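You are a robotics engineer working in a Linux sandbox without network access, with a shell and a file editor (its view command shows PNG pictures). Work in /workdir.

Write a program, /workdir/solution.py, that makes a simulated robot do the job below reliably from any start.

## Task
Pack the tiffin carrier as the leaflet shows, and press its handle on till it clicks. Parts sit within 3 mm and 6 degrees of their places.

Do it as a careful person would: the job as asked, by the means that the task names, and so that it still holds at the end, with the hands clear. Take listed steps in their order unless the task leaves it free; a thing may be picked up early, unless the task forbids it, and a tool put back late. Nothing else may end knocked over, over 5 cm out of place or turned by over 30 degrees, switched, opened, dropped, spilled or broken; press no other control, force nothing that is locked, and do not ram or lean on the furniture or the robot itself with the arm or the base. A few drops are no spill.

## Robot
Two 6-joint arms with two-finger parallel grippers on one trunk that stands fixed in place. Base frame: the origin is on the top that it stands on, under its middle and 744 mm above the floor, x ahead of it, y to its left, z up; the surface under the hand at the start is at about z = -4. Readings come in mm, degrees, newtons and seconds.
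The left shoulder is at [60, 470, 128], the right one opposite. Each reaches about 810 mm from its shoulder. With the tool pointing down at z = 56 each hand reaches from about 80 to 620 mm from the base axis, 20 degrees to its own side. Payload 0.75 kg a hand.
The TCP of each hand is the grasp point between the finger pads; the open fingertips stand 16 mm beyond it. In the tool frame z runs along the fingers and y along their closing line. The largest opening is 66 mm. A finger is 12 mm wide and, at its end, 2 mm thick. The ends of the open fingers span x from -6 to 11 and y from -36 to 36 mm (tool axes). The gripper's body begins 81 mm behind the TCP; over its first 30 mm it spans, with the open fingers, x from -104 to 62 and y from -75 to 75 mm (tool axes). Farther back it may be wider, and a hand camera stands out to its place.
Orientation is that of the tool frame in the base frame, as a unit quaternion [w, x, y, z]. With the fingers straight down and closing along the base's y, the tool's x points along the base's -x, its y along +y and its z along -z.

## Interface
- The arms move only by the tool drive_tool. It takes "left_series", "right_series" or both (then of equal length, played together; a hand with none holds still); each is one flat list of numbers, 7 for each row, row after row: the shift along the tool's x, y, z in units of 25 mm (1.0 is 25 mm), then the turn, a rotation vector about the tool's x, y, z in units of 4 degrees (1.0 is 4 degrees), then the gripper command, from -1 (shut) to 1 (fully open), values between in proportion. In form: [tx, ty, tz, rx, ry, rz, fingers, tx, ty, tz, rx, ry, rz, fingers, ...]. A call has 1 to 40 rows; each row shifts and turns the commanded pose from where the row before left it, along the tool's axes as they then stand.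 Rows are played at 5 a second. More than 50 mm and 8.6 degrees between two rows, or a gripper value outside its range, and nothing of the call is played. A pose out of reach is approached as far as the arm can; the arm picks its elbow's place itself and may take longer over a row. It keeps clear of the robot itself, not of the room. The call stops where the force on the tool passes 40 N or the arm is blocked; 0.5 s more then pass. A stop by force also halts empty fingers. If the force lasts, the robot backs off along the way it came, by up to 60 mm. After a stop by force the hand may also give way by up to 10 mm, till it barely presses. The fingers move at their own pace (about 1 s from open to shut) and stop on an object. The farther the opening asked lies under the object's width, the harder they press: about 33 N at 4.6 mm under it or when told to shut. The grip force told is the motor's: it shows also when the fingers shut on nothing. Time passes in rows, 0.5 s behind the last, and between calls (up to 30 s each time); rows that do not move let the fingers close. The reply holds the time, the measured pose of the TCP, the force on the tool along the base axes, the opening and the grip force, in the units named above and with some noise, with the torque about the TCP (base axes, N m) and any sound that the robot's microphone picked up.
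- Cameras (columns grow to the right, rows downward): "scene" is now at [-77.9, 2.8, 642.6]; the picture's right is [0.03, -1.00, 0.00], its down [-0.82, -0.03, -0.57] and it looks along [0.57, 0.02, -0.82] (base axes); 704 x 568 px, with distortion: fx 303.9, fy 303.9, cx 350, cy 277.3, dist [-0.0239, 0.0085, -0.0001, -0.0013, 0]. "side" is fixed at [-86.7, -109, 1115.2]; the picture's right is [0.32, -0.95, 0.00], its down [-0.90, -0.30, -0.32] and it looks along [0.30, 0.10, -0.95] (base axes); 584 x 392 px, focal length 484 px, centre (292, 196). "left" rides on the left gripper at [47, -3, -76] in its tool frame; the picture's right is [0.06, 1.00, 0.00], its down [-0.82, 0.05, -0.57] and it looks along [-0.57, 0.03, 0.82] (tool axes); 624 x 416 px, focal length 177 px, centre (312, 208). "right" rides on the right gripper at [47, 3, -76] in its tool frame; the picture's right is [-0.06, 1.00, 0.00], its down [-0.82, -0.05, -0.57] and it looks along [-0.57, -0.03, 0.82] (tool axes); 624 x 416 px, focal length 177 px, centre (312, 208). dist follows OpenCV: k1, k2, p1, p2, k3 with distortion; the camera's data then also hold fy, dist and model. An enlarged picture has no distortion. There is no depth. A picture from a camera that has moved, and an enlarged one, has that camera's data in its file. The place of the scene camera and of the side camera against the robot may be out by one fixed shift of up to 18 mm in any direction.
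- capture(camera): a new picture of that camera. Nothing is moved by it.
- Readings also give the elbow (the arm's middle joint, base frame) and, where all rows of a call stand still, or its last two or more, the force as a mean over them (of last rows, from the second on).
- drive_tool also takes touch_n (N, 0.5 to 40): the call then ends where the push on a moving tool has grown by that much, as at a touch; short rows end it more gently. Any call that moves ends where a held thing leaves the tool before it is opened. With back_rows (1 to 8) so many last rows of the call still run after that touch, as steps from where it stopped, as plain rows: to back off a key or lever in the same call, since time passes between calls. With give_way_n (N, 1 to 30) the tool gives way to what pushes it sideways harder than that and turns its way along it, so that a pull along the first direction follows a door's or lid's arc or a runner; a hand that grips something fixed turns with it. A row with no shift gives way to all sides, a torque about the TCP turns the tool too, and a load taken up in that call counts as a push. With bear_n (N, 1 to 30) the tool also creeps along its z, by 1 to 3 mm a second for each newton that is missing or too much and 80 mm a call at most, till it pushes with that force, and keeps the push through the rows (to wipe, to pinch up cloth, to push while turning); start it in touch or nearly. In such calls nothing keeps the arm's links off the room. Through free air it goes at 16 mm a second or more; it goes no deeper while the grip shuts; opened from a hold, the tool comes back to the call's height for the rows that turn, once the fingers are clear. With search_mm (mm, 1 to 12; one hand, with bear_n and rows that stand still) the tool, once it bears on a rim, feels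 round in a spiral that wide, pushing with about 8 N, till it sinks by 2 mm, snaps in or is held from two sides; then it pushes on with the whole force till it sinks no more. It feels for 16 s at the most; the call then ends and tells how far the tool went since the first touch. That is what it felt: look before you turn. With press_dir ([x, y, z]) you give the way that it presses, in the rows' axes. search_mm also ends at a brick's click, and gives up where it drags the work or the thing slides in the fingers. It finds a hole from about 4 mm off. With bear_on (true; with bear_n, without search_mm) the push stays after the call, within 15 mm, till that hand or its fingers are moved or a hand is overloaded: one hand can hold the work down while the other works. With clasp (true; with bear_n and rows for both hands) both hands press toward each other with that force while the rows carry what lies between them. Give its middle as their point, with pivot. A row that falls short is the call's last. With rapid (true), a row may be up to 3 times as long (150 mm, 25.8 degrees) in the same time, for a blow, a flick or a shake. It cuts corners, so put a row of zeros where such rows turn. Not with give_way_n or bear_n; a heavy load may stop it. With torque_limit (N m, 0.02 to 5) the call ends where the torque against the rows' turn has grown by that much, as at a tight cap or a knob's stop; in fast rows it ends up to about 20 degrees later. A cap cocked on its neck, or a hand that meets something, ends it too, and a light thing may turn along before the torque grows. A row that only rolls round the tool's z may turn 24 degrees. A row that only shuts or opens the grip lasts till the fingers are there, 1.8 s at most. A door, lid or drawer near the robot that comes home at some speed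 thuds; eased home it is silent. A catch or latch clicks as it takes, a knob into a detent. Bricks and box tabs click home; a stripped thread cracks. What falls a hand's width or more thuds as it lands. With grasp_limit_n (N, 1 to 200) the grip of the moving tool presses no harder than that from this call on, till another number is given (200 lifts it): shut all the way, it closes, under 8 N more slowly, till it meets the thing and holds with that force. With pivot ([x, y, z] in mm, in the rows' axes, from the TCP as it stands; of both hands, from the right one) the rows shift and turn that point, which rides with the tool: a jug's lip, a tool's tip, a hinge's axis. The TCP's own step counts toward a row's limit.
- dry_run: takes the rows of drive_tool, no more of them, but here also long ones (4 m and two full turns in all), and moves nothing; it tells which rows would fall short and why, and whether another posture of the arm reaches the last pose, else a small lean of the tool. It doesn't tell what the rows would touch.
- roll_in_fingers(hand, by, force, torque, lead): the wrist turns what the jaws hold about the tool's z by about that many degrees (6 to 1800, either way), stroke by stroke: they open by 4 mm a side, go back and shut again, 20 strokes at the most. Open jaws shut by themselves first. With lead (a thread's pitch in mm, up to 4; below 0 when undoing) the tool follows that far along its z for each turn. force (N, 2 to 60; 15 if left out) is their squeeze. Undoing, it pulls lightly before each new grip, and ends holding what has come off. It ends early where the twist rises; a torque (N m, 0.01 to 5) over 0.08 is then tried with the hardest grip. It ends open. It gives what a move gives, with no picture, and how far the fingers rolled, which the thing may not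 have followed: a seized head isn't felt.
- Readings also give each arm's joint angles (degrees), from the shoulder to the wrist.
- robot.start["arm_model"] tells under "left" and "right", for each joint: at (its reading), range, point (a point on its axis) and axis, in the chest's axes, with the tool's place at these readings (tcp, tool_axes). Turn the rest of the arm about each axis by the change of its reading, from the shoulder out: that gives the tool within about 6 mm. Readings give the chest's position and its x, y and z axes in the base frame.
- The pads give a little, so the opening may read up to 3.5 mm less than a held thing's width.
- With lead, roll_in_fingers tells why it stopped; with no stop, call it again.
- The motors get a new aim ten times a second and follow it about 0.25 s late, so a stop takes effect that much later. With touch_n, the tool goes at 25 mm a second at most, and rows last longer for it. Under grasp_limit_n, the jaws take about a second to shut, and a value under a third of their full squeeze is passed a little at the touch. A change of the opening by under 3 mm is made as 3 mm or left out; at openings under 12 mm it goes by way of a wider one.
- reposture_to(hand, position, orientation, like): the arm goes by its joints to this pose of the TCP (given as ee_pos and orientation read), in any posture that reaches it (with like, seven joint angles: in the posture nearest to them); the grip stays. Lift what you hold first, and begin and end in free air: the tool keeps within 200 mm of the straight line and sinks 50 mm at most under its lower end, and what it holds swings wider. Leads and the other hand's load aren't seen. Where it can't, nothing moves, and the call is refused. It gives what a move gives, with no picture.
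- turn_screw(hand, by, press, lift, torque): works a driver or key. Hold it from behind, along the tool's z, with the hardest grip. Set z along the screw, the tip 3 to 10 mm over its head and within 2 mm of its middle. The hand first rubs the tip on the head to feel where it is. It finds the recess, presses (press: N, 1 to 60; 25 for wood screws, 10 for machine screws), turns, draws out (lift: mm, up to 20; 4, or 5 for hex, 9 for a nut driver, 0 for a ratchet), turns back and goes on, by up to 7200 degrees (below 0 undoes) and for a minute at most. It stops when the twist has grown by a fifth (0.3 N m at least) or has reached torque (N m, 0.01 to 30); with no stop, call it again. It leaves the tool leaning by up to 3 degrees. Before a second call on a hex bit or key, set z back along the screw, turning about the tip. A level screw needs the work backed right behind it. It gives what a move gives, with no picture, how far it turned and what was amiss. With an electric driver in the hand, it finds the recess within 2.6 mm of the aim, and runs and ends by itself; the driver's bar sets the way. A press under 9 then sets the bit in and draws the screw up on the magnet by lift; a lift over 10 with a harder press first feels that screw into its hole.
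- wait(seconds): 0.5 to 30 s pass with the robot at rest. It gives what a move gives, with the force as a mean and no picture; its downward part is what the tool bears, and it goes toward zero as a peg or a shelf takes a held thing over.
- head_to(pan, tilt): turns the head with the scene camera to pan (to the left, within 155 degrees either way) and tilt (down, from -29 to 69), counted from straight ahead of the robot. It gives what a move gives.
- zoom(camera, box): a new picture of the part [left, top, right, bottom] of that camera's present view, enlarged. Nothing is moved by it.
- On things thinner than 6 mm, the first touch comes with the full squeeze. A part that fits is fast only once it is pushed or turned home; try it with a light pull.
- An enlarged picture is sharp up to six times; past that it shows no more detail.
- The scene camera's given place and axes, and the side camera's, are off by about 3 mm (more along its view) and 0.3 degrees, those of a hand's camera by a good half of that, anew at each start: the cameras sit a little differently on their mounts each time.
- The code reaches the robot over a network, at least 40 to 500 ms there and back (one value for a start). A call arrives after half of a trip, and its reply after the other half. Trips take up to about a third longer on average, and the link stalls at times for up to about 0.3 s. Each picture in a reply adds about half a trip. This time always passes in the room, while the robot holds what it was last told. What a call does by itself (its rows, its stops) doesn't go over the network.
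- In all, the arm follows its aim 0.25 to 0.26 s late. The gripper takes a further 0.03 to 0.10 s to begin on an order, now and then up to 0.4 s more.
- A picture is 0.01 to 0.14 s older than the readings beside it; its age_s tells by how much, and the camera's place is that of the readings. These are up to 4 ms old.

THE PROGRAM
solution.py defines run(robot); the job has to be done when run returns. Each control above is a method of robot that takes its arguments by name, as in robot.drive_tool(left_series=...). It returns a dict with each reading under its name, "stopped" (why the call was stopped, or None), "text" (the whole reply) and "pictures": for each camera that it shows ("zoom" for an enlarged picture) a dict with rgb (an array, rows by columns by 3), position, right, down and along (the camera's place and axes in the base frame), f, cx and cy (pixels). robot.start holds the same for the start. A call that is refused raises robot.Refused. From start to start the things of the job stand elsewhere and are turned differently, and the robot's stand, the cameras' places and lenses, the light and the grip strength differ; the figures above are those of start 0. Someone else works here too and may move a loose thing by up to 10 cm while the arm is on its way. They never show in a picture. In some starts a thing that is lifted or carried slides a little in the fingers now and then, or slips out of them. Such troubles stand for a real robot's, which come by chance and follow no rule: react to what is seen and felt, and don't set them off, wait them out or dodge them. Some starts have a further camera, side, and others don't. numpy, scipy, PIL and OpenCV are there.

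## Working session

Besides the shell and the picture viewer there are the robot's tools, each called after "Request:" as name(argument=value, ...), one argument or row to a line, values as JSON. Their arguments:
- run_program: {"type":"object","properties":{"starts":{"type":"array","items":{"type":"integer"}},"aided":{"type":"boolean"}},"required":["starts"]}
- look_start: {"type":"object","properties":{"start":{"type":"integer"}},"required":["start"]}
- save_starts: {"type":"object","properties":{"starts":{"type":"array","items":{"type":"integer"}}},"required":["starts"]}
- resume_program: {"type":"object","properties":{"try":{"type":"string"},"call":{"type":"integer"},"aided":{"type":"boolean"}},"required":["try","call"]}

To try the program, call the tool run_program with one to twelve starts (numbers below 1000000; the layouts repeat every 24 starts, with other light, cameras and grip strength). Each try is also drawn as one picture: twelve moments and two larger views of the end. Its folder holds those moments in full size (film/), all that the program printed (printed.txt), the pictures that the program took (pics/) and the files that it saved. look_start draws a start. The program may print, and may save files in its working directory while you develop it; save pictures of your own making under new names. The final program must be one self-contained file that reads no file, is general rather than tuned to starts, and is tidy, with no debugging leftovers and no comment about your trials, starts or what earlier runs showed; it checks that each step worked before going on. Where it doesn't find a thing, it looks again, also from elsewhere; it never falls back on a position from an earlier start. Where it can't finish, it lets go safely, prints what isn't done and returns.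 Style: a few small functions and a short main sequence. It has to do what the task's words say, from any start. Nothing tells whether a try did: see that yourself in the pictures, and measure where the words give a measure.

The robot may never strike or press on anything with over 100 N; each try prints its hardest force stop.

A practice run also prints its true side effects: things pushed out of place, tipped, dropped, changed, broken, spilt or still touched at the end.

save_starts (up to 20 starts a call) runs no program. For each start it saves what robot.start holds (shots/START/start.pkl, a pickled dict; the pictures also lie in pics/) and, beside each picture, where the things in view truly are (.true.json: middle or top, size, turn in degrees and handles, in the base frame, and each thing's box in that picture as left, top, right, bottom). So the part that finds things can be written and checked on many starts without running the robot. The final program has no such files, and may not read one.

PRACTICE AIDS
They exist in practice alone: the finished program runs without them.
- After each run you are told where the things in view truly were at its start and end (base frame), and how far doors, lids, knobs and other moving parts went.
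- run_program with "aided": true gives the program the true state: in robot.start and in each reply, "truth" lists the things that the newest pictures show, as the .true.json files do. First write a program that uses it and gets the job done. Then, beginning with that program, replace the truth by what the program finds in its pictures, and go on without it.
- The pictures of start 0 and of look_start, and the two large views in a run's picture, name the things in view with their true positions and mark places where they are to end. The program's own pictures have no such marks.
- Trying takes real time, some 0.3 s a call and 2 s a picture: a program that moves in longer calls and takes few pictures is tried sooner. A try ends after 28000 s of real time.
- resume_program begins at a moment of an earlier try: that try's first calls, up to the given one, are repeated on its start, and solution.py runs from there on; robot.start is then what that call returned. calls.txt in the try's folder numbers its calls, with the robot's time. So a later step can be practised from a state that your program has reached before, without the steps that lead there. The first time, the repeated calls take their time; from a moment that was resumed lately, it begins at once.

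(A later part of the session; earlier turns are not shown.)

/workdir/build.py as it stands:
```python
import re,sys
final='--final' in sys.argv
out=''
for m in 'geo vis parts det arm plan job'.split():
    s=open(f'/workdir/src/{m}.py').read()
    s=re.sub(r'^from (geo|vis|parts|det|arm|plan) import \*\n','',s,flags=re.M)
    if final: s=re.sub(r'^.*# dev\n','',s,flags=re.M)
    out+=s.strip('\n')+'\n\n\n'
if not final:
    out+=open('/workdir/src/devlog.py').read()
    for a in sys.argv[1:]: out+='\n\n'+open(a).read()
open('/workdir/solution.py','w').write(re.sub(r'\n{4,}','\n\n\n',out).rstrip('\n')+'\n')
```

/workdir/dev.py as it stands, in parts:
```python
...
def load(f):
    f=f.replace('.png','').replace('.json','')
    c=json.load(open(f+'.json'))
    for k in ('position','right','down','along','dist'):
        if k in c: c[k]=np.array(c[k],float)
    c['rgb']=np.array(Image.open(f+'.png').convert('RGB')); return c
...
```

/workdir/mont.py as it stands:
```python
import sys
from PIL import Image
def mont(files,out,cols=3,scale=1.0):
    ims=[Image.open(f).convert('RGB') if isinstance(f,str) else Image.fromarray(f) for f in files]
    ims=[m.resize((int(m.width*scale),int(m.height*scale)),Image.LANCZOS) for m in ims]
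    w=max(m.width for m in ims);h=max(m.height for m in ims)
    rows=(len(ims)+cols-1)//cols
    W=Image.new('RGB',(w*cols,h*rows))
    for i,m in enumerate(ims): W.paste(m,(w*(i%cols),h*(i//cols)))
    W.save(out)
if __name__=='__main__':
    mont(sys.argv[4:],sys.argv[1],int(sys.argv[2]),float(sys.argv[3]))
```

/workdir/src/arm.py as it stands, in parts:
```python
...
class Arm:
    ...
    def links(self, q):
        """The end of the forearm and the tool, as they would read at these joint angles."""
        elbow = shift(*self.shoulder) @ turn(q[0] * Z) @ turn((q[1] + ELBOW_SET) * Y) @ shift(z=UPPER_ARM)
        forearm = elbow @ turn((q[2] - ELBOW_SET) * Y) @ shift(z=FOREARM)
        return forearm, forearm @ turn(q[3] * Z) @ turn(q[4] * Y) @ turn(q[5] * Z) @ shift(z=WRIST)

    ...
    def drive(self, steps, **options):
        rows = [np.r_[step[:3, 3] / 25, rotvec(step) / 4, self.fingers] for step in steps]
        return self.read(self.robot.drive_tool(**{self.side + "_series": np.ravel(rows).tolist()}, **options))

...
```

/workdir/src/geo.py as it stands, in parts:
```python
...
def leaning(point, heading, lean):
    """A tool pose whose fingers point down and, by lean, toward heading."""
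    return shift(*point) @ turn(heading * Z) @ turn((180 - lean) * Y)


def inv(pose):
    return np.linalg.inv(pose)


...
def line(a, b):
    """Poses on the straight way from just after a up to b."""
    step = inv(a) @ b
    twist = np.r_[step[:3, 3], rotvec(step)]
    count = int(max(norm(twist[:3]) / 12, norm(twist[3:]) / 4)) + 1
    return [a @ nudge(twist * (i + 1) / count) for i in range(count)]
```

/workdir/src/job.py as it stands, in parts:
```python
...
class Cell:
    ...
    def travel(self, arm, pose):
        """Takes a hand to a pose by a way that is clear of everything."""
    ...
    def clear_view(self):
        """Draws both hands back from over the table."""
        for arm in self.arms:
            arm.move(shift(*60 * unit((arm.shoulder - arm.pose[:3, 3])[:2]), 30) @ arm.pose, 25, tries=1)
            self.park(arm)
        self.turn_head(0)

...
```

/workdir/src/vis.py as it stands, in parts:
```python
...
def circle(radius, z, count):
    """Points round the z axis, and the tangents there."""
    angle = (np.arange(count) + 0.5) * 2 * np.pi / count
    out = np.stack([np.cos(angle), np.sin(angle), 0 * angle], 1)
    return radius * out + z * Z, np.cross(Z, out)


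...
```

```bash
cd /workdir && cut -c1-210 runs/010_start1/log.txt | sed 's/  */ /g' | head -130
```

```text
 move left [ 1.45 0.01 -1. ] [0.11 0.23 0. ] [ 0.23 0.29 -0.07 -0.05 0.02 0.21] [7.4, -4.6, 7.1]
travel left [330. 470. 300.] risk 0.28 [-36.94 -14.27 81.46 0.05 113.71 -36.92] [ -0.02 -15.44 92.58 0. 102.85 -0.02]
 move right [ 1.6 0.54 -2. ] [-0. 0.11 -0. ] [ 0.11 0.38 0.03 0. -0.29 0.11] [7.8, -0.3, 1.6]
travel right [ 330. -470. 300.] risk 0.15 [ 0.04 -15.06 105.39 -0.12 90.36 -0.19] [ -0.02 -15.44 92.58 0. 102.85 -0.02]
#1 inspect frame sup 0.75 [(869, 0.76)] 1 | true [380. 15. 124.] -91.0 0 err [ 6.3 0.6 -4.1] -1.0
#2 inspect leaflet sup 0.75 [(867, 0.76)] 1
#3 inspect yellow pot sup 0.71 [(399, 0.73)] 0.9555767 | true [ 272. -433. 32.] 4.0 0 err [5. 0.8 0.1] -0.3
#4 inspect green pot sup 0.7 [(402, 0.72)] 0.95516545 | true [414. 226. 32.] -95.0 0 err [ 5.9 0.2 -5. ] -0.5
#5 inspect blue pot sup 0.64 [(400, 0.66)] 0.96208715 | true [ 357. -154. 32.] -74.0 0 err [ 4.7 0.2 -1.6] -0.3
#6 inspect sauce cup sup 0.66 [(138, 0.71)] 0.49569237 | true [431. 391. 20.] -52.0 0 err [ 7.3 1.6 -6.2] 52.0
#7 inspect pink pot sup 0.56 [(382, 0.57)] 0.62067384 | true [226. 434. 32.] 65.0 0 err [ 7.3 0.6 -6.5] 0.0
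#8 inspect lid sup 0.82 [(163, 0.87)] 0.29393634 | true [ 165. -149. 18.] -111.0 8 err [ 5. 0.7 -1.6] -68.8
#9 inspect lid sup 0.0 [] 0.6360549 | true [ 165. -149. 18.] -111.0 8 err [233. -17. -2.6] -69.0
#10 inspect lid sup 0.72 [(37, 0.91)] 0.6006888 | true [ 165. -149. 18.] -111.0 8 err [198.1 -5.3 -2.1] -69.0
#11 inspect handle sup 0.75 [(256, 0.78)] 0.64287984 | true [258. 221. 32.] -5.0 0 err [ 6. 0.1 -3.8] -0.4
===== yellow pot right 0.44 lean 48.0 [39.76 35.8 -1. ] up True
travel left [319.39 171.15 279.37] risk 0.11 [ 0.74 -15.19 93.14 -0.7 102.74 0.7 ] [-42.76 -11.73 98.88 -14. 63.86 27.12]
#12 sight frame sup 0.7 [(818, 0.71)] [ 7.36 -2.26 -2.39] [ 0.21 -2.31 0.4 ] [ 7.36 -2.26 -2.39] [ 0.21 -2.31 0.4 ] | true [380. 15. 124.] -91.0 0 err [-2.5 9.3 -8.2] -0.5
travel right [ 277.62 -357.2 106.08] risk 0.13 [ -0.08 -15.3 92.27 0.23 103.49 -0.03] [ 62.66 -8.37 138.57 -47.27 74.77 130.31]
#13 sight yellow pot sup 0.7 [(364, 0.72)] [ 4.1 -1.15 -1.51] [ 1.99 1.05 -1.13] [ 4.1 -1.15 -1.51] [ 1.99 1.05 -1.13] | true [ 272. -433. 32.] 4.0 0 err [4.9 3. 0.5] 0.5
 move right [0.58 1.65 1.1 ] [ 0.03 -0.42 0.55] [ 0.35 -0.11 0.04 -0.47 -0.01 0.23] [-1.2, 2.3, 4.8]
#14 sight yellow pot sup 0.64 [(299, 0.67)] [ 0.42 -0.46 0.01] [-0.05 -0.3 0.27] [ 4.53 -1.61 -1.49] [ 1.94 0.75 -0.87] | true [ 272. -433. 32.] 4.0 0 err [4.4 1.2 0.2] -0.2
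 move right [ 2.07 -0.44 1. ] [-0.05 -0.23 0.43] [-0.34 -0.16 0.06 -0.65 -0.26 -0.18] [-1.0, 0.9, 3.7]
 move right [ 0.67 -0.74 -1. ] [ 0.04 -0.08 -0.21] [-0.24 0.26 0.02 -0.23 -0.17 0.37] [-2.7, -5.7, -0.1]
 move right [ 0.17 0.66 -0.7 ] [-0.09 -0.15 -0. ] [ 0.17 0.33 -0.05 -0.18 0.05 0.43] [0.2, -1.8, -3.5]
 hold 4.6 31.6 44.2
 move right [-1.61 1.19 -3.93] [-0.23 0.37 0.18] [ 0.43 0.53 0.34 0.12 -0.18 0.46] [1.3, 0.1, -9.0]
 hold 4.6 31.2 47.3
travel right [351.52 58.23 333.58] risk 0.07 [ 52.75 -16.47 138.51 -51.68 72.67 120.03] [ 67.62 24.33 48.07 -20.86 63.55 29.55]
 hold 4.4 30.5 54.3
#15 track yellow pot sup 0.47 [(40, 0.52), (196, 0.49)] | true [379. 21. 301.] 90.0 2 err [ 6.9 2. -3.8] -0.5
#16 base frame sup 0.66 [(228, 0.67), (185, 0.69)] [-0.34 -0.06 -0.07] [-0.01 0.07 -0.01] | true [380. 15. 124.] -91.0 0 err [ 6.1 0.5 -4.2] -1.0
 inhand [37.74 40.68 1.9 ] [1.41 0.83 0.9 ]
 misfit [ 6.03 0.31 336.45] [ 1.38 -0.35 1.48]
 move right [ 2.5 5.07 -14.85] [-1.17 0.57 -0.07] [-0.07 1.64 -0.31 0.08 -0.02 0.03] [7.9, 18.7, 4.8]
 move right [-0.9 0.17 1.45] [-0.17 -0.21 0.15] [ 0.14 0.05 -0.33 -0.14 0.31 -0.24] [7.1, 17.8, 5.6]
 move right [-0.9 0.17 1.65] [ 0.15 -0.2 0.02] [ 0.14 -0.12 -0. -0.22 -0.05 0.13] [5.9, 15.9, 3.2]
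 hold 4.4 30.8 59.5
#17 track yellow pot sup 0.49 [(41, 0.24), (199, 0.57)] | true [379. 15. 294.] 89.0 0 err [ 6.5 2. -4.4] -1.0
#18 base frame sup 0.67 [(168, 0.69), (152, 0.71)] [ 0.03 -0.16 -0.05] [-0.05 -0.01 -0. ] | true [380. 15. 124.] -91.0 0 err [ 6.1 0.5 -4.3] -1.0
 inhand [37.72 40.54 1.4 ] [ 0.18 0.36 -0.06]
 misfit [ 0.02 1.07 328.86] [ 0.18 -0.37 -0.03]
 move right [-0.34 -0.21 -1.37] [-0.2 0.12 0.07] [ 0. -0.02 0.19 0.09 0.04 -0.09] [0.4, 4.9, 1.6]
 move right [-0.04 -0.31 -1.27] [-0.14 0.09 0. ] [-0.02 -0.04 0.23 0.04 -0.03 -0. ] [-3.6, -9.0, -8.3]
 move right [0.16 0.19 2.33] [ 0.32 -0.13 0.03] [-0.02 -0.06 -0.21 0.01 -0.09 -0.01] [-4.5, -11.6, -11.0]
 hold 4.4 30.5 63.3
#19 track yellow pot sup 0.49 [(41, 0.25), (201, 0.56)] | true [380. 15. 294.] 89.0 0 err [ 6.8 2.1 -4.5] -1.0
#20 base frame sup 0.68 [(163, 0.68), (151, 0.72)] [-0.02 -0.06 -0.01] [-0.01 -0. -0.02] | true [380. 15. 124.] -91.0 0 err [ 6.1 0.5 -4.3] -1.0
 inhand [37.86 40.43 1.78] [ 0.23 -0.1 -0.03]
 misfit [ 0.02 -0.09 328.75] [-0.21 -0.57 0.01]
 move right [0.4 0.49 3.38] [ 0.31 0. -0.21] [ 0. 0.13 -0.75 0.05 0.4 0.07] [4.7, 13.2, 1.4]
 move right [ 0.1 -0.11 -3.42] [-0.29 0.01 -0.06] [ 0.03 0.08 0.43 -0.23 -0.18 0.22] [6.0, 17.3, 3.1]
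 move right [ 0. -0.01 -2.12] [-0.09 0.08 0.03] [-0.02 0.01 0.33 0. -0.22 0.08] [3.4, 10.2, -2.1]
 hold 4.4 30.9 68.1
#21 track yellow pot sup 0.54 [(61, 0.13), (261, 0.65)] | true [381. 14. 255.] 89.0 1 err [ 5.9 2.2 -4.5] -0.8
#22 base frame sup 0.68 [(132, 0.68), (165, 0.73)] [ 0.02 0.4 -0.29] [0.15 0.07 0.06] | true [380. 15. 124.] -91.0 0 err [ 6.2 0.5 -4.6] -0.9
 inhand [38.02 40.72 1.28] [-0.47 -0.11 0.11]
 misfit [ 0.27 -0.02 290.07] [-0.12 0.7 0.07]
 move right [ 0.86 -0.36 1.41] [ 0.02 -0.27 0.36] [-0.15 -0.17 0.1 0.13 -0.29 -0.57] [6.4, 15.7, 1.7]
 move right [ 1.16 -1.26 1.41] [ 0.17 -0. -0.18] [-0.16 -0.2 0.1 0.01 -0.04 0.07] [-4.6, -11.8, -6.6]
 move right [-0.64 -0.36 2.11] [ 0.25 -0.09 -0.3 ] [ 0.14 -0.19 0. -0.36 0.14 0.57] [-4.1, -12.6, -6.7]
 hold 4.4 30.7 72.9
#23 track yellow pot sup 0.6 [(65, 0.24), (244, 0.72)] | true [380. 14. 218.] 88.0 0 err [ 6. 1.8 -4.2] -0.5
#24 base frame sup 0.66 [(247, 0.69), (206, 0.64)] [0.51 0.1 0.32] [-0.08 -0.14 -0.3 ] | true [380. 15. 124.] -92.0 0 err [ 6.4 0.8 -4.2] -0.2
 inhand [37.58 40.95 1.1 ] [-0.07 -0.15 -0.24]
 misfit [ -0.77 0.66 253.01] [-0.09 -0.27 -0.24]
 move right [-1.63 1.23 1.62] [0.09 0.01 0.37] [ 0.13 -0.03 -0.24 0.31 0.05 -0.41] [-5.8, -11.7, -6.2]
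 move right [ 0.97 -0.17 -1.28] [ 0.02 -0.29 0.18] [-0.1 -0.05 0.44 -0.29 -0.58 0.02] [1.6, 4.2, 1.9]
 move right [ 0.37 -0.97 -1.18] [-0.16 -0.14 -0.16] [ 0.01 -0.07 0.33 -0.4 -0.06 0.32] [-0.2, -1.8, -1.7]
 hold 4.2 31.3 76.6
#25 track yellow pot sup 0.6 [(64, 0.18), (245, 0.73)] | true [381. 14. 215.] 88.0 0 err [ 6.2 1.3 -4.4] -0.3
#26 base frame sup 0.65 [(254, 0.69), (214, 0.62)] [0.02 0.05 0.16] [ 0.01 -0.03 -0.03] | true [380. 15. 124.] -92.0 0 err [ 6.4 0.8 -4.1] -0.3
 inhand [37.63 41.1 1.17] [0.12 0.06 0.1 ]
 misfit [ -1.06 -0.62 249.67] [-0.05 0.04 -0.02]
 move right [0.79 0.23 2.01] [ 0.33 -0.02 -0. ] [-0.11 -0.06 -0.18 0.14 -0.12 -0.07] [-4.3, -14.3, -7.8]
 move right [0.29 0.13 0.91] [0.15 0.02 0.07] [-0.07 -0.04 -0.07 0.17 -0.09 -0.15] [-0.4, 1.3, 0.6]
 move right [ 0.19 -0.97 -1.19] [-0.23 0.16 -0.07] [-0.06 -0.02 0.13 0.14 0.15 -0.11] [1.9, 2.0, 1.7]
 hold 4.2 30.7 80.4
#27 track yellow pot sup 0.59 [(64, 0.16), (243, 0.73)] | true [380. 14. 215.] 88.0 0 err [ 6.5 1.5 -4.5] -0.2
#28 base frame sup 0.64 [(252, 0.7), (212, 0.61)] [ 0.06 0.02 -0.08] [ 0.01 -0.01 -0. ] | true [380. 15. 124.] -92.0 0 err [ 6.4 0.8 -4.2] -0.3
 inhand [37.46 40.83 1.61] [-0.09 -0.18 0.11]
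 misfit [ -0.75 0.03 249.68] [-0.03 0.33 0.04]
 move right [-0.29 0.4 0.68] [-0.18 -0.12 0.1 ] [ 0.07 0.05 -0.22 0.02 0.25 -0.26] [0.1, 2.3, 0.7]
 move right [-0.49 0.4 -0.42] [0.05 0.01 0.06] [ 0.05 0.03 0.05 -0.05 -0.1 0.09] [0.3, 0.2, -3.7]
 move right [-0.49 -0.2 -0.72] [ 0. 0.27 -0.04] [-0.01 -0.01 0.05 0.31 0.03 -0.08] [0.3, 0.3, -7.6]
 hold 4.2 30.9 85.8
#29 track yellow pot sup 0.56 [(79, 0.33), (222, 0.66)] | true [380. 13. 157.] 88.0 0 err [ 6.2 1.9 -3.9] -0.8
#30 base frame sup 0.68 [(353, 0.66), (308, 0.72)] [-0.15 -0.06 0.02] [-0.01 0.07 0.15] | true [380. 15. 124.] -92.0 0 err [ 6.4 0.8 -4.1] -0.1
 inhand [37.97 41.41 1.38] [-0.13 -0.31 -0.48]
 misfit [ -1.08 0.32 192.27] [-0.11 0.11 -0.68]
 move right [-0.7 0.2 -1.35] [ 0.13 0.59 -0.32] [ 0.01 0.12 -0.11 0.51 0.17 0.18] [3.0, 10.4, -2.0]
 move right [ 0. -0.1 -2.45] [-0.13 0.17 0.03] [-0.04 0.14 0.14 0.11 -0.14 -0.03] [4.1, 13.6, -1.6]
 move right [ 0.4 -0.4 -2.05] [-0.27 -0.04 0.2 ] [-0.08 0.09 0.19 0.03 -0.18 -0.29] [0.1, 0.0, -8.6]
 hold 4.2 31.0 89.5
#31 track yellow pot sup 0.57 [(80, 0.42), (227, 0.66)] | true [381. 15. 156.] 89.0 0 err [ 6.4 1. -4.1] -0.8
#32 base frame sup 0.68 [(339, 0.67), (309, 0.71)] [-0.02 -0.01 -0. ] [-0. 0. -0.01] | true [380. 15. 124.] -92.0 0 err [ 6.4 0.8 -4.1] -0.1
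 inhand [37.73 41.62 1.12] [ 0.08 -0.02 0.1 ]
 misfit [ 0.09 -0.84 191.06] [-0.08 0.19 0.31]
 move right [0.79 0.31 4.64] [ 0.34 -0.37 -0.02] [-0.01 -0.32 -0.15 -0.29 0.08 0.11] [0.4, 2.3, 2.5]
 move right [ 0.49 0.01 -0.06] [ 0.15 -0.01 -0.19] [-0.02 0.04 0. -0.27 -0.04 0.44] [1.1, 3.5, 2.4]
 hold 4.2 31.1 93.9
#33 track yellow pot sup 0.55 [(101, 0.41), (237, 0.64)] | true [381. 14. 100.] 88.0 0 err [ 6.2 1.3 -4.6] -0.5
#34 base frame sup 0.65 [(297, 0.6), (321, 0.72)] [-0.01 0.01 0.24] [0.01 0.01 0.16] | true [380. 15. 124.] -92.0 0 err [ 6.4 0.8 -3.9] 0.0
 inhand [37.91 42.03 1.01] [ 0.09 -0.48 -0.16]
 misfit [ -0.4 -0.64 134.31] [-0.48 -0.25 -0.51]
 move right [ 0.75 0.41 -0.18] [ 0.41 -0.15 0.05] [-0.09 0.04 0.18 -1.08 -0.48 1.12] [-0.3, 2.7, 1.5]
 move right [ 0.25 -0.09 -0.38] [-0.18 -0.04 0.04] [-0.01 0.07 -0.09 0.16 0.11 -0.31] [-0.9, -4.2, -3.8]
 hold 4.2 30.8 98.2
#35 track yellow pot sup 0.53 [(114, 0.46), (247, 0.58)] | true [382. 14. 42.] 88.0 0 err [ 5.6 0.6 -4.5] 0.0
#36 base frame sup 0.6 [(171, 0.52), (359, 0.66)] [ 0.19 0.15 -0. ] [ 0.08 0.03 -0.11] | true [381. 15. 124.] -92.0 0 err [ 5.7 0.7 -3.9] -0.1
 inhand [38.25 42.87 1.02] [-0.18 -0.63 -0.04]
 misfit [-0.47 -0.87 76.35] [-0.72 0.41 0.1 ]
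 move right [0.54 0.21 2.44] [ 0.01 -0.53 0.5 ] [-0.05 -0.25 0.15 -0.66 -0.22 -0.06] [-1.3, 2.1, 3.5]
 hold 4.2 30.9 100.7
#37 track yellow pot sup 0.53 [(123, 0.48), (242, 0.58)] | true [382. 15. 27.] 89.0 0 err [ 5.6 0.9 -3.9] -0.6
#38 base frame sup 0.61 [(168, 0.6), (288, 0.64)] [ 0.13 -0.15 -0.21] [-0.04 -0.04 0.04] | true [381. 15. 124.] -92.0 0 err [ 5.8 0.7 -4.1] -0.0
 inhand [38.13 42.74 1.29] [-0.18 -0.39 -0.03]
 misfit [ 0.8 -0.62 62.17] [-0.9 0.09 0.43]
 move right [ 1.02 0.22 -0.47] [-0.47 -0.66 1.04] [-0.2 0.05 0.12 -0.41 -0.52 -0.98] [3.9, 10.8, -3.7]
#39 track yellow pot sup 0.6 [(150, 0.59), (341, 0.62)] | true [382. 15. 27.] 89.0 0 err [ 5.3 0.7 -4. ] -0.3
#40 base frame sup 0.64 [(226, 0.64), (323, 0.66)] [ 0.07 -0.06 -0.17] [-0.04 -0.04 -0.04] | true [381. 15. 124.] -92.0 0 err [ 5.7 0.7 -4.3] -0.1
 misfit [ 0.54 -0.82 62.25] [ 0.13 -0.1 0.73]
travel left [330. 470. 300.] risk 0.19 [-43.55 -12.09 98.7 -12.8 63.98 26.24] [ 0.31 -15.21 91.94 0.22 105.58 -0.03]
travel right [ 330. -470. 300.] risk 0.14 [ 71.37 20.22 100.54 -55.46 25.88 74.67] [ -1.14 -16.7 93.47 1.99 102.49 0.17]
#41 inspect frame sup 0.7 [(969, 0.7)] 1 | true [381. 15. 124.] -92.0 0 err [ 5.7 0.7 -3.7] 0.1
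#42 inspect green pot sup 0.7 [(402, 0.72)] 0.9504685 | true [414. 226. 32.] -95.0 0 err [ 6.3 0.5 -5.4] -0.5
#43 inspect lid sup 0.82 [(163, 0.87)] 0.28520116 | true [ 165. -149. 18.] -111.0 8 err [ 4.9 0.7 -1.6] -68.8
#44 inspect lid sup 0.0 [] 0.6569033 | true [ 165. -149. 18.] -111.0 8 err [233. -17. -2.2] -69.0
#45 inspect lid sup 0.74 [(40, 0.92)] 0.60979986 | true [ 165. -149. 18.] -111.0 8 err [197.7 -5.2 -1.5] -69.0
===== green pot left 0.64 lean 54.0 [-39.76 35.8 -1. ] up True
```

```bash
cd /workdir && cut -c1-210 runs/010_start1/log.txt | sed 's/  */ /g' | tail -n +131 | grep -v " move\| hold"; cd runs/010_start1; python3 ../../mont.py ../../pics/m.png 2 0.65 ov_015.jpg ov_021.jpg ov_029.jpg ov_037.jpg $(ls ov_*.jpg | tail -n 6 | sed -n '1p;3p;5p;6p')
```

```text
travel right [ 309.22 -136.75 279.78] risk 0.11 [ -1.99 -16.3 92.73 3.08 102.84 -0.71] [ 49.4 -9.26 96.31 10.51 61.73 -15.77]
#46 sight frame sup 0.54 [(870, 0.55)] [1.24 2.43 1.18] [-3.22 -0.89 0.41] [ 5.77 0.82 -0.31] [-1.29 -0.11 -0.45] | true [381. 15. 124.] -92.0 0 err [14.6 -9.9 -7.1] -1.4
travel left [342.93 232.64 95.57] risk 0.19 [ 0.69 -15.06 91.97 -0.57 105.16 0.67] [ -35.05 -12.05 147.12 -121.88 11.67 129.39]
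#47 sight green pot sup 0.75 [(334, 0.77)] [-1.88 9.45 -5.89] [-1.77 3.5 -1.05] [ 5.48 7.19 -8.28] [-1.56 1.18 -0.69] | true [414. 226. 32.] -95.0 0 err [ 9.9 -14.7 4.5] -2.6
#48 sight green pot sup 0.59 [(295, 0.61)] [-1.27 -0.87 -0.99] [0.51 0.44 0.05] [ 4.21 6.31 -9.28] [-1.05 1.62 -0.64] | true [414. 226. 32.] -95.0 0 err [ 7.8 1.7 -4. ] -0.1
travel left [351.57 -23.1 335.35] risk 0.12 [-37.9 -6.82 132.56 -91.84 9.4 97.74] [-65.68 12.39 68.2 22.38 47.64 -28.28]
#49 track green pot sup 0.4 [(181, 0.58), (179, 0.23)] | true [378. -1. 317.] -94.0 9 err [ 6.3 2.1 -2.9] -0.3
#50 base frame sup 0.61 [(187, 0.69), (175, 0.57)] [ 0.13 -0.05 0.53] [-0.01 0.07 0.09] | true [381. 15. 124.] -92.0 0 err [ 6. 0.7 -3.2] 0.2
 inhand [-29.97 33.33 -9.32] [-8.44 -3.5 -2.44]
 misfit [-12.15 5.3 351.79] [-4.28 7.94 -2.24]
#51 track green pot sup 0.41 [(27, 0.1), (228, 0.46)] | true [382. 17. 293.] -92.0 0 err [29.6 30. -8.1] -31.4
#52 base frame sup 0.5 [(145, 0.63), (180, 0.43)] [ 0.02 -0.1 -0.18] [-0.02 -0. -0.05] | true [381. 15. 124.] -92.0 0 err [ 6.1 0.7 -3.4] 0.1
 inhand [-82.04 15.59 -8.83] [ -3.05 -0.99 -31.42]
 misfit [ 32.14 -22.59 323.64] [ -0.89 2.45 -31.45]
#53 track green pot sup 0.37 [(7, 0.32), (209, 0.39)] | true [367. 9. 276.] -62.0 8 err [ 6.5 0.5 -2.1] -0.2
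#54 base frame sup 0.46 [(102, 0.41), (121, 0.55)] [-0.64 -0.41 0.32] [0.07 0.01 0.59] | true [380. 14. 124.] -91.0 0 err [ 6.4 1.1 -3.1] -0.3
 inhand [-30.17 29.63 -10.33] [ 8.63 -2.29 28.93]
 misfit [-11.21 13.32 311.55] [-1.51 -8.84 28.86]
#55 track green pot sup 0.36 [(98, 0.15), (265, 0.45)] | true [385. 16. 292.] -91.0 1 err [ 6.8 1.2 -4.7] 0.8
#56 base frame sup 0.29 [(161, 0.31), (147, 0.29)] [ 0.22 -2.36 -0.46] [0.28 0.17 0.19] | true [372. 9. 124.] -83.0 0 err [15. 3.1 -3.5] -8.1
```

View /workdir/pics/m.png

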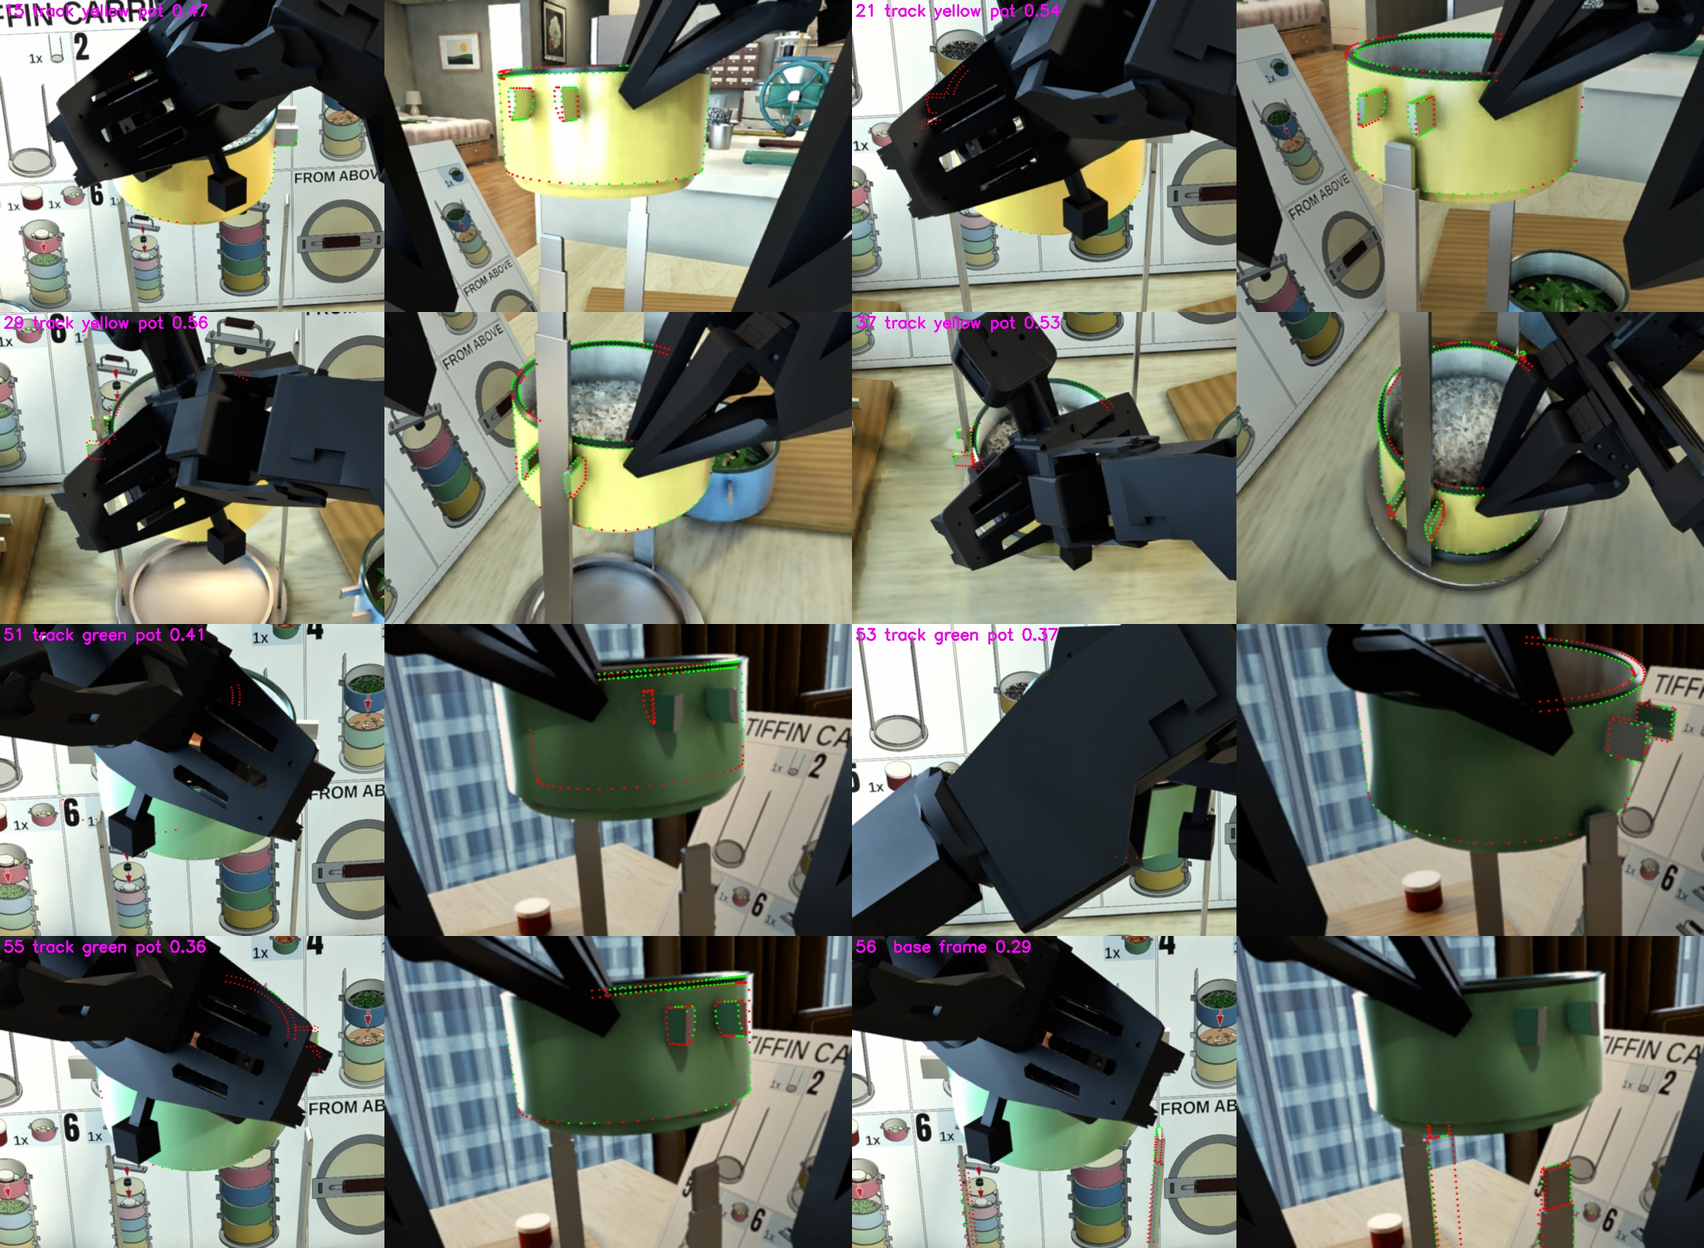

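```bash
cd /workdir
cat runs/009_start1/solution.py; head -c 3500 runs/009_start1/printed.txt; sed -n '28,33p' runs/010_start1/calls.txt | cut -c1-300
```

```text
import sys,pickle,json; sys.path.insert(0,'/workdir/src')
from arm0 import *
np.set_printoptions(precision=2,suppress=True,linewidth=200)
def run(robot):
    R,L=Arm(robot,'right'),Arm(robot,'left'); park(R); park(L)
    for a in (R,L):
      for p,lean in (([330,0,200],20),([560,0,150],45),([660,0,310],48)):
        T=leaning(np.add(p,[0,470*a.sign,0]),0,lean); a.swing(T); q=a.joints(T); out=[]
        for s in (2.5,-2.5,2.5):
            P=a.forward(q+s*np.array([1,1,-1,1,1,1])); a.play(line(a.C,P,10,3)+[P]*6); out.append(a.joints(a.C)-a.angles)
        print(a.side[0],p,'half',abs(out[2]-out[1])/2,'mid',(out[2]+out[1])/2)
r [330, 0, 200] half [0.15 0.45 0.2  0.3  0.1  0.15] mid [-0.08  0.19 -0.22  0.11 -0.02  0.02]
r [560, 0, 150] half [0.1  0.9  0.4  0.2  0.15 0.1 ] mid [ 0.08 -0.56 -0.05 -0.57 -0.14  0.66]
r [660, 0, 310] half [0.2 1.1 0.3 0.3 0.2 0.1] mid [-0.01 -1.    0.47  0.11 -0.67 -0.02]
l [330, 0, 200] half [0.   0.6  0.55 0.3  0.3  0.  ] mid [-0.73 -0.16 -0.17  0.91 -0.02 -1.13]
l [560, 0, 150] half [0.25 1.   0.55 0.5  0.2  0.7 ] mid [-0.17 -0.66 -0.1   1.63 -0.29 -1.54]
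l [660, 0, 310] half [0.15 1.15 0.65 0.15 0.55 0.  ] mid [-0.36 -1.05  0.02  0.86 -0.42 -0.42]
28 42.4 s drive_tool
29 44.2 s drive_tool
30 47.3 s drive_tool
31 54.3 s drive_tool
32 54.5 s zoom
33 54.7 s zoom
```

```bash
cd /workdir && cat > x1.py <<'EOF'
def run(robot):
    import pickle
    cell = Cell(robot); cell.clear_view(); D=[]
    for a,p in ((cell.arms[1],[640,0,300]),(cell.arms[0],[540,0,200])):
        T=leaning(np.add(p,[0,470*a.sign,0]),15,48); cell.travel(a,T)
        q0=a.angles.copy(); c=q0+a.lead; d=np.array([0.05,0.2,-0.1,0.08,0.08,0.08]); out=[]
        for s in [1]*14+[0,0]+[-1]*22+[0,0]+[1]*22+[-12,12,-12,12,-20,20,0,0]:
            n=max(1,abs(s)//4)
            P=[a.links(c+s*d*i/n)[1] for i in range(n+1)]; c=c+s*d
            r=a.drive([inv(x)@y for x,y in zip(P,P[1:])]+[np.eye(4)]*(10 if s==0 else 0))
            out.append(np.r_[s,c-q0,a.angles-q0,np.delete(r[a.side+"_joint angles"],2)*[-a.sign,1,1,-a.sign,1,-a.sign]-q0,r[a.side+'_ft_force'],r[a.side+'_ft_torque']])
        D.append((q0,np.array(out)))
    pickle.dump(D,open('d.pkl','wb')); print(r['text'])
EOF
python3 build.py x1.py
```

```text
(no output)
```

Request:
run_program(
  starts=[1],
  aided=true,
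)

```text
start 1: the program ran to its end; ended at 168 s after 148 calls; force stops 0; side effects: none; picture: runs/011_start1/film.png
truly, at the start (base frame, mm): tiffin frame middle [380.0, 15.0, 124.0], turned -91.0 degrees; yellow tiffin pot middle [272.0, -433.0, 32.0], turned 4.0 degrees; green tiffin pot middle [414.0, 226.0, 32.0], turned -95.0 degrees; blue tiffin pot middle [357.0, -154.0, 32.0], turned -74.0 degrees; pink tiffin pot middle [226.0, 434.0, 32.0], turned 65.0 degrees; chilli sauce cup middle [431.0, 391.0, 20.0], turned -52.0 degrees; tiffin lid middle [165.0, -149.0, 18.0], turned -111.0 degrees; carrying handle middle [258.0, 221.0, 32.0], turned -5.0 degrees; tiffin parts board middle [363.0, -261.0, -2.0], turned -72.0 degrees; tiffin parts board middle [336.0, 299.0, -2.0], turned -95.0 degrees; tiffin leaflet middle [604.0, 38.0, 126.0], turned -86.0 degrees
truly, at the end (base frame, mm): tiffin frame middle [380.0, 15.0, 124.0], turned -91.0 degrees; yellow tiffin pot middle [272.0, -433.0, 32.0], turned 4.0 degrees; green tiffin pot middle [414.0, 226.0, 32.0], turned -95.0 degrees; blue tiffin pot middle [357.0, -154.0, 32.0], turned -74.0 degrees; pink tiffin pot middle [226.0, 434.0, 32.0], turned 65.0 degrees; chilli sauce cup middle [431.0, 391.0, 20.0], turned -52.0 degrees; tiffin lid middle [165.0, -149.0, 18.0], turned -111.0 degrees; carrying handle middle [258.0, 221.0, 32.0], turned -5.0 degrees; tiffin parts board middle [336.0, 299.0, -2.0], turned -95.0 degrees
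time_s: 168.0
left_ee_pos: [545.4, 474.9, 187.4]
left_orientation: [0.387, -0.108, 0.913, 0.069]
left_ft_force: [-6.6, 0.0, -1.0]
left_mean force: [-7.04, 0.16, -1.49]
left_ft_torque: [-0.02, -0.09, -0.04]
left_grip_width: 65.9
left_gripper_force: 0.0
left_joint angles: [6.1, 1.4, 0.0, 108.3, -33.5, 30.8, 42.6]
left_elbow: [126.3, 463.0, 427.1]
right_ee_pos: [647.4, -463.1, 285.1]
right_orientation: [0.388, -0.111, 0.912, 0.072]
right_ft_force: [-12.4, 0.6, -5.8]
right_mean force: [-12.95, 0.53, -6.28]
right_ft_torque: [0.02, -0.28, -0.08]
right_grip_width: 65.9
right_gripper_force: 0.0
right_joint angles: [-4.7, 18.6, 0.0, 65.8, 20.0, 53.0, -24.5]
right_elbow: [212.0, -482.0, 393.0]
left joints allow a turn about the tool's z of: [220.0, -130.0]
chest position: [0.0, 0.1, 127.9]
chest axes: [[1.0, 0.0, 0.0], [0.0, 1.0, 0.0], [0.0, 0.0, 1.0]]
head pan, tilt: [0.0, 55.1]
```

```bash
cd /workdir && cat >> dev.py <<'EOF'
def plot(series,title='',w=400,h=300):
    im=np.full((h,w,3),255,np.uint8); A=np.vstack([np.c_[x,y] for x,y in series]); lo,hi=A.min(0),A.max(0)+1e-9
    f=lambda p:((p-lo)/(hi-lo)*[w-50,-(h-40)]+[45,h-20]).astype(np.int32)
    for k in range(5):
        v=lo+(hi-lo)*k/4; p=f(v); cv2.line(im,(45,p[1]),(w,p[1]),(220,220,220)); cv2.putText(im,'%.2f'%v[1],(0,p[1]+4),0,.4,(0,0,0)); cv2.putText(im,'%.1f'%v[0],(p[0]-20,h-4),0,.4,(0,0,0))
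    for (x,y),c in zip(series,[(200,0,0),(0,0,220),(0,150,0),(0,0,0),(200,120,0),(160,0,160)]):
        P=f(np.c_[x,y]); cv2.polylines(im,[P],False,c,1,cv2.LINE_AA)
        for p in P: cv2.circle(im,tuple(int(v) for v in p),1,c,-1)
    cv2.putText(im,title,(60,14),0,.5,(0,0,0)); return im
EOF
python3 - <<'EOF'
from dev import *
D=pickle.load(open('runs/011_start1/d.pkl','rb')); ims=[]
for q0,o in D:
    i=np.arange(len(o))
    for j in range(6): ims.append(plot([(i,o[:,1+j]),(i,o[:,7+j]),(i,o[:,13+j])],f'joint {j}',520,300))
mont(ims,'pics/m.png',3)
EOF
```

```text
(no output)
```

View /workdir/pics/m.png

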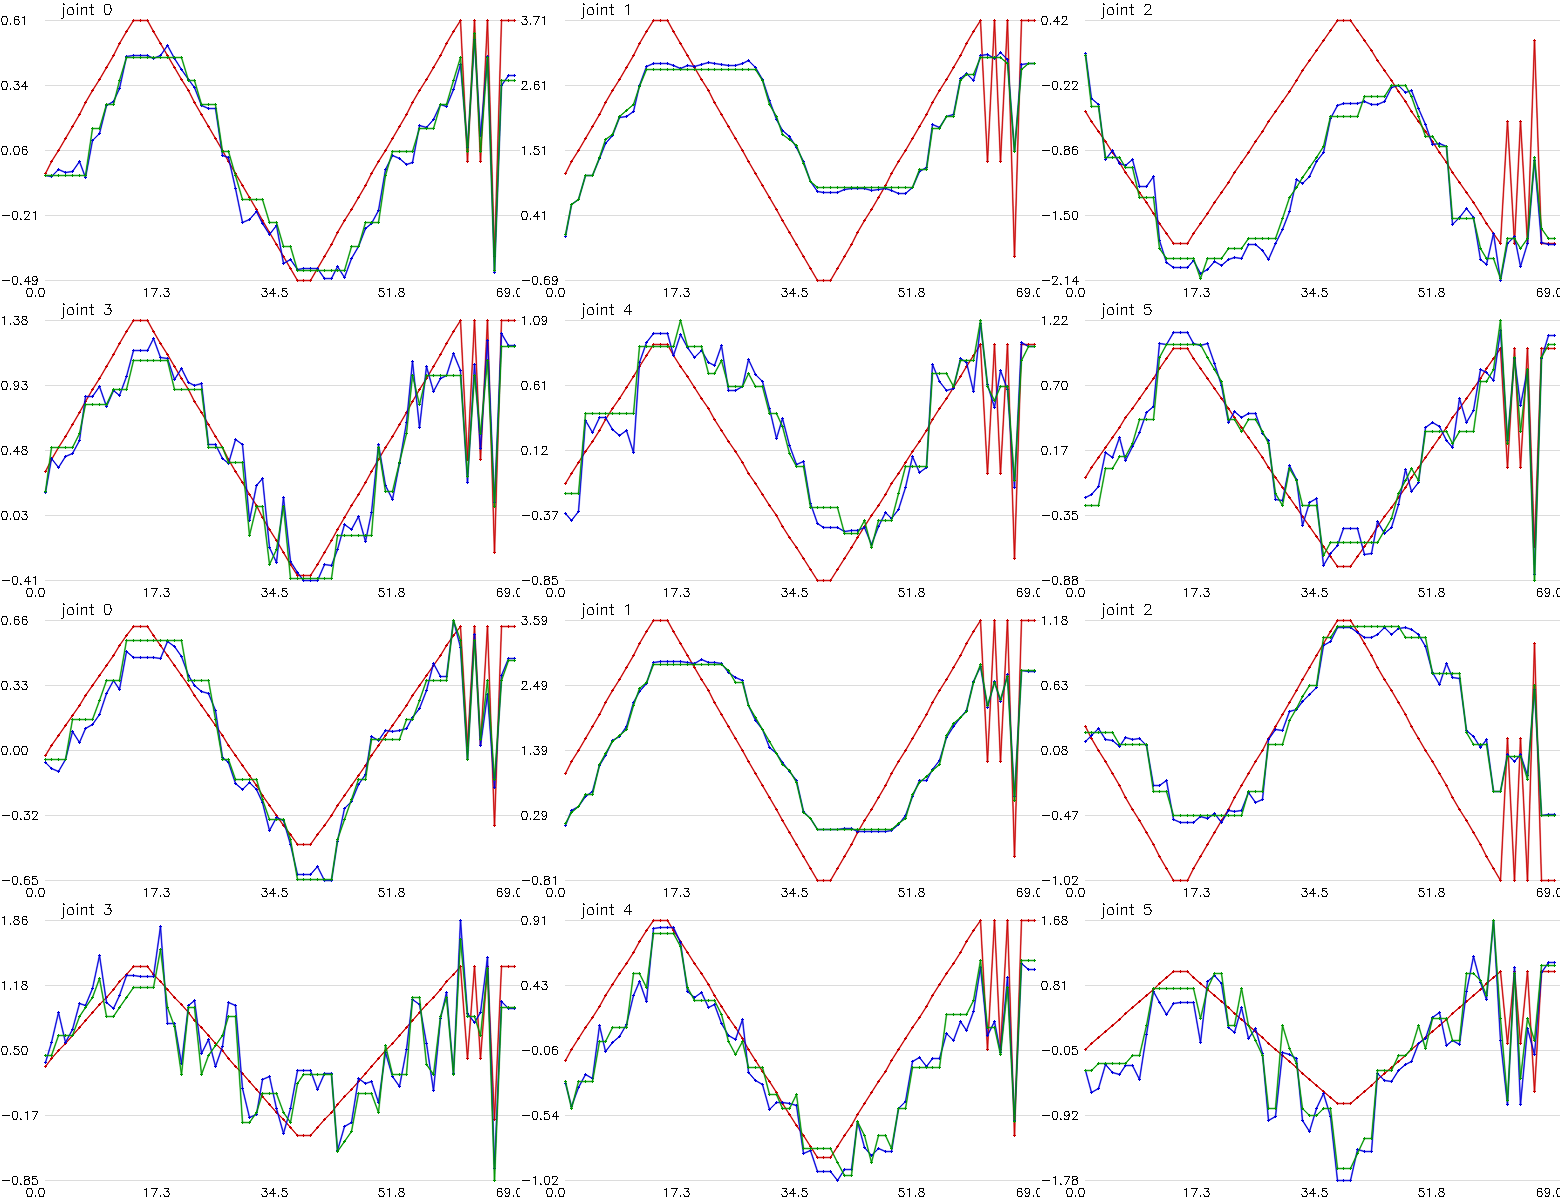

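```bash
cd /workdir
python3 - <<'EOF'
from dev import *
a=load('runs/010_start1/pics/033_zoom')['rgb'][::-1,::-1]
b=load('runs/006_start1/pics/026_zoom')['rgb'][::-1,::-1]
c=load('runs/006_start1/pics/007_zoom')['rgb'][::-1,::-1]
d=load('runs/006_start1/pics/004_zoom')['rgb'][::-1,::-1]
R=lambda m,k:cv2.resize(m,None,fx=k,fy=k,interpolation=cv2.INTER_CUBIC)
mont([R(a[200:350,130:280],3.5),R(b[220:325,130:235],5),R(c[70:245,290:465],3),R(d[40:215,190:365],3)],'pics/m.png',4,0.8)
EOF
```

```text
Traceback (most recent call last):
  File "<stdin>", line 2, in <module>
  File "/workdir/dev.py", line 7, in load
    c=json.load(open(f+'.json'))
                ~~~~^^^^^^^^^^^
FileNotFoundError: [Errno 2] No such file or directory: 'runs/010_start1/pics/033_zoom.json'
```

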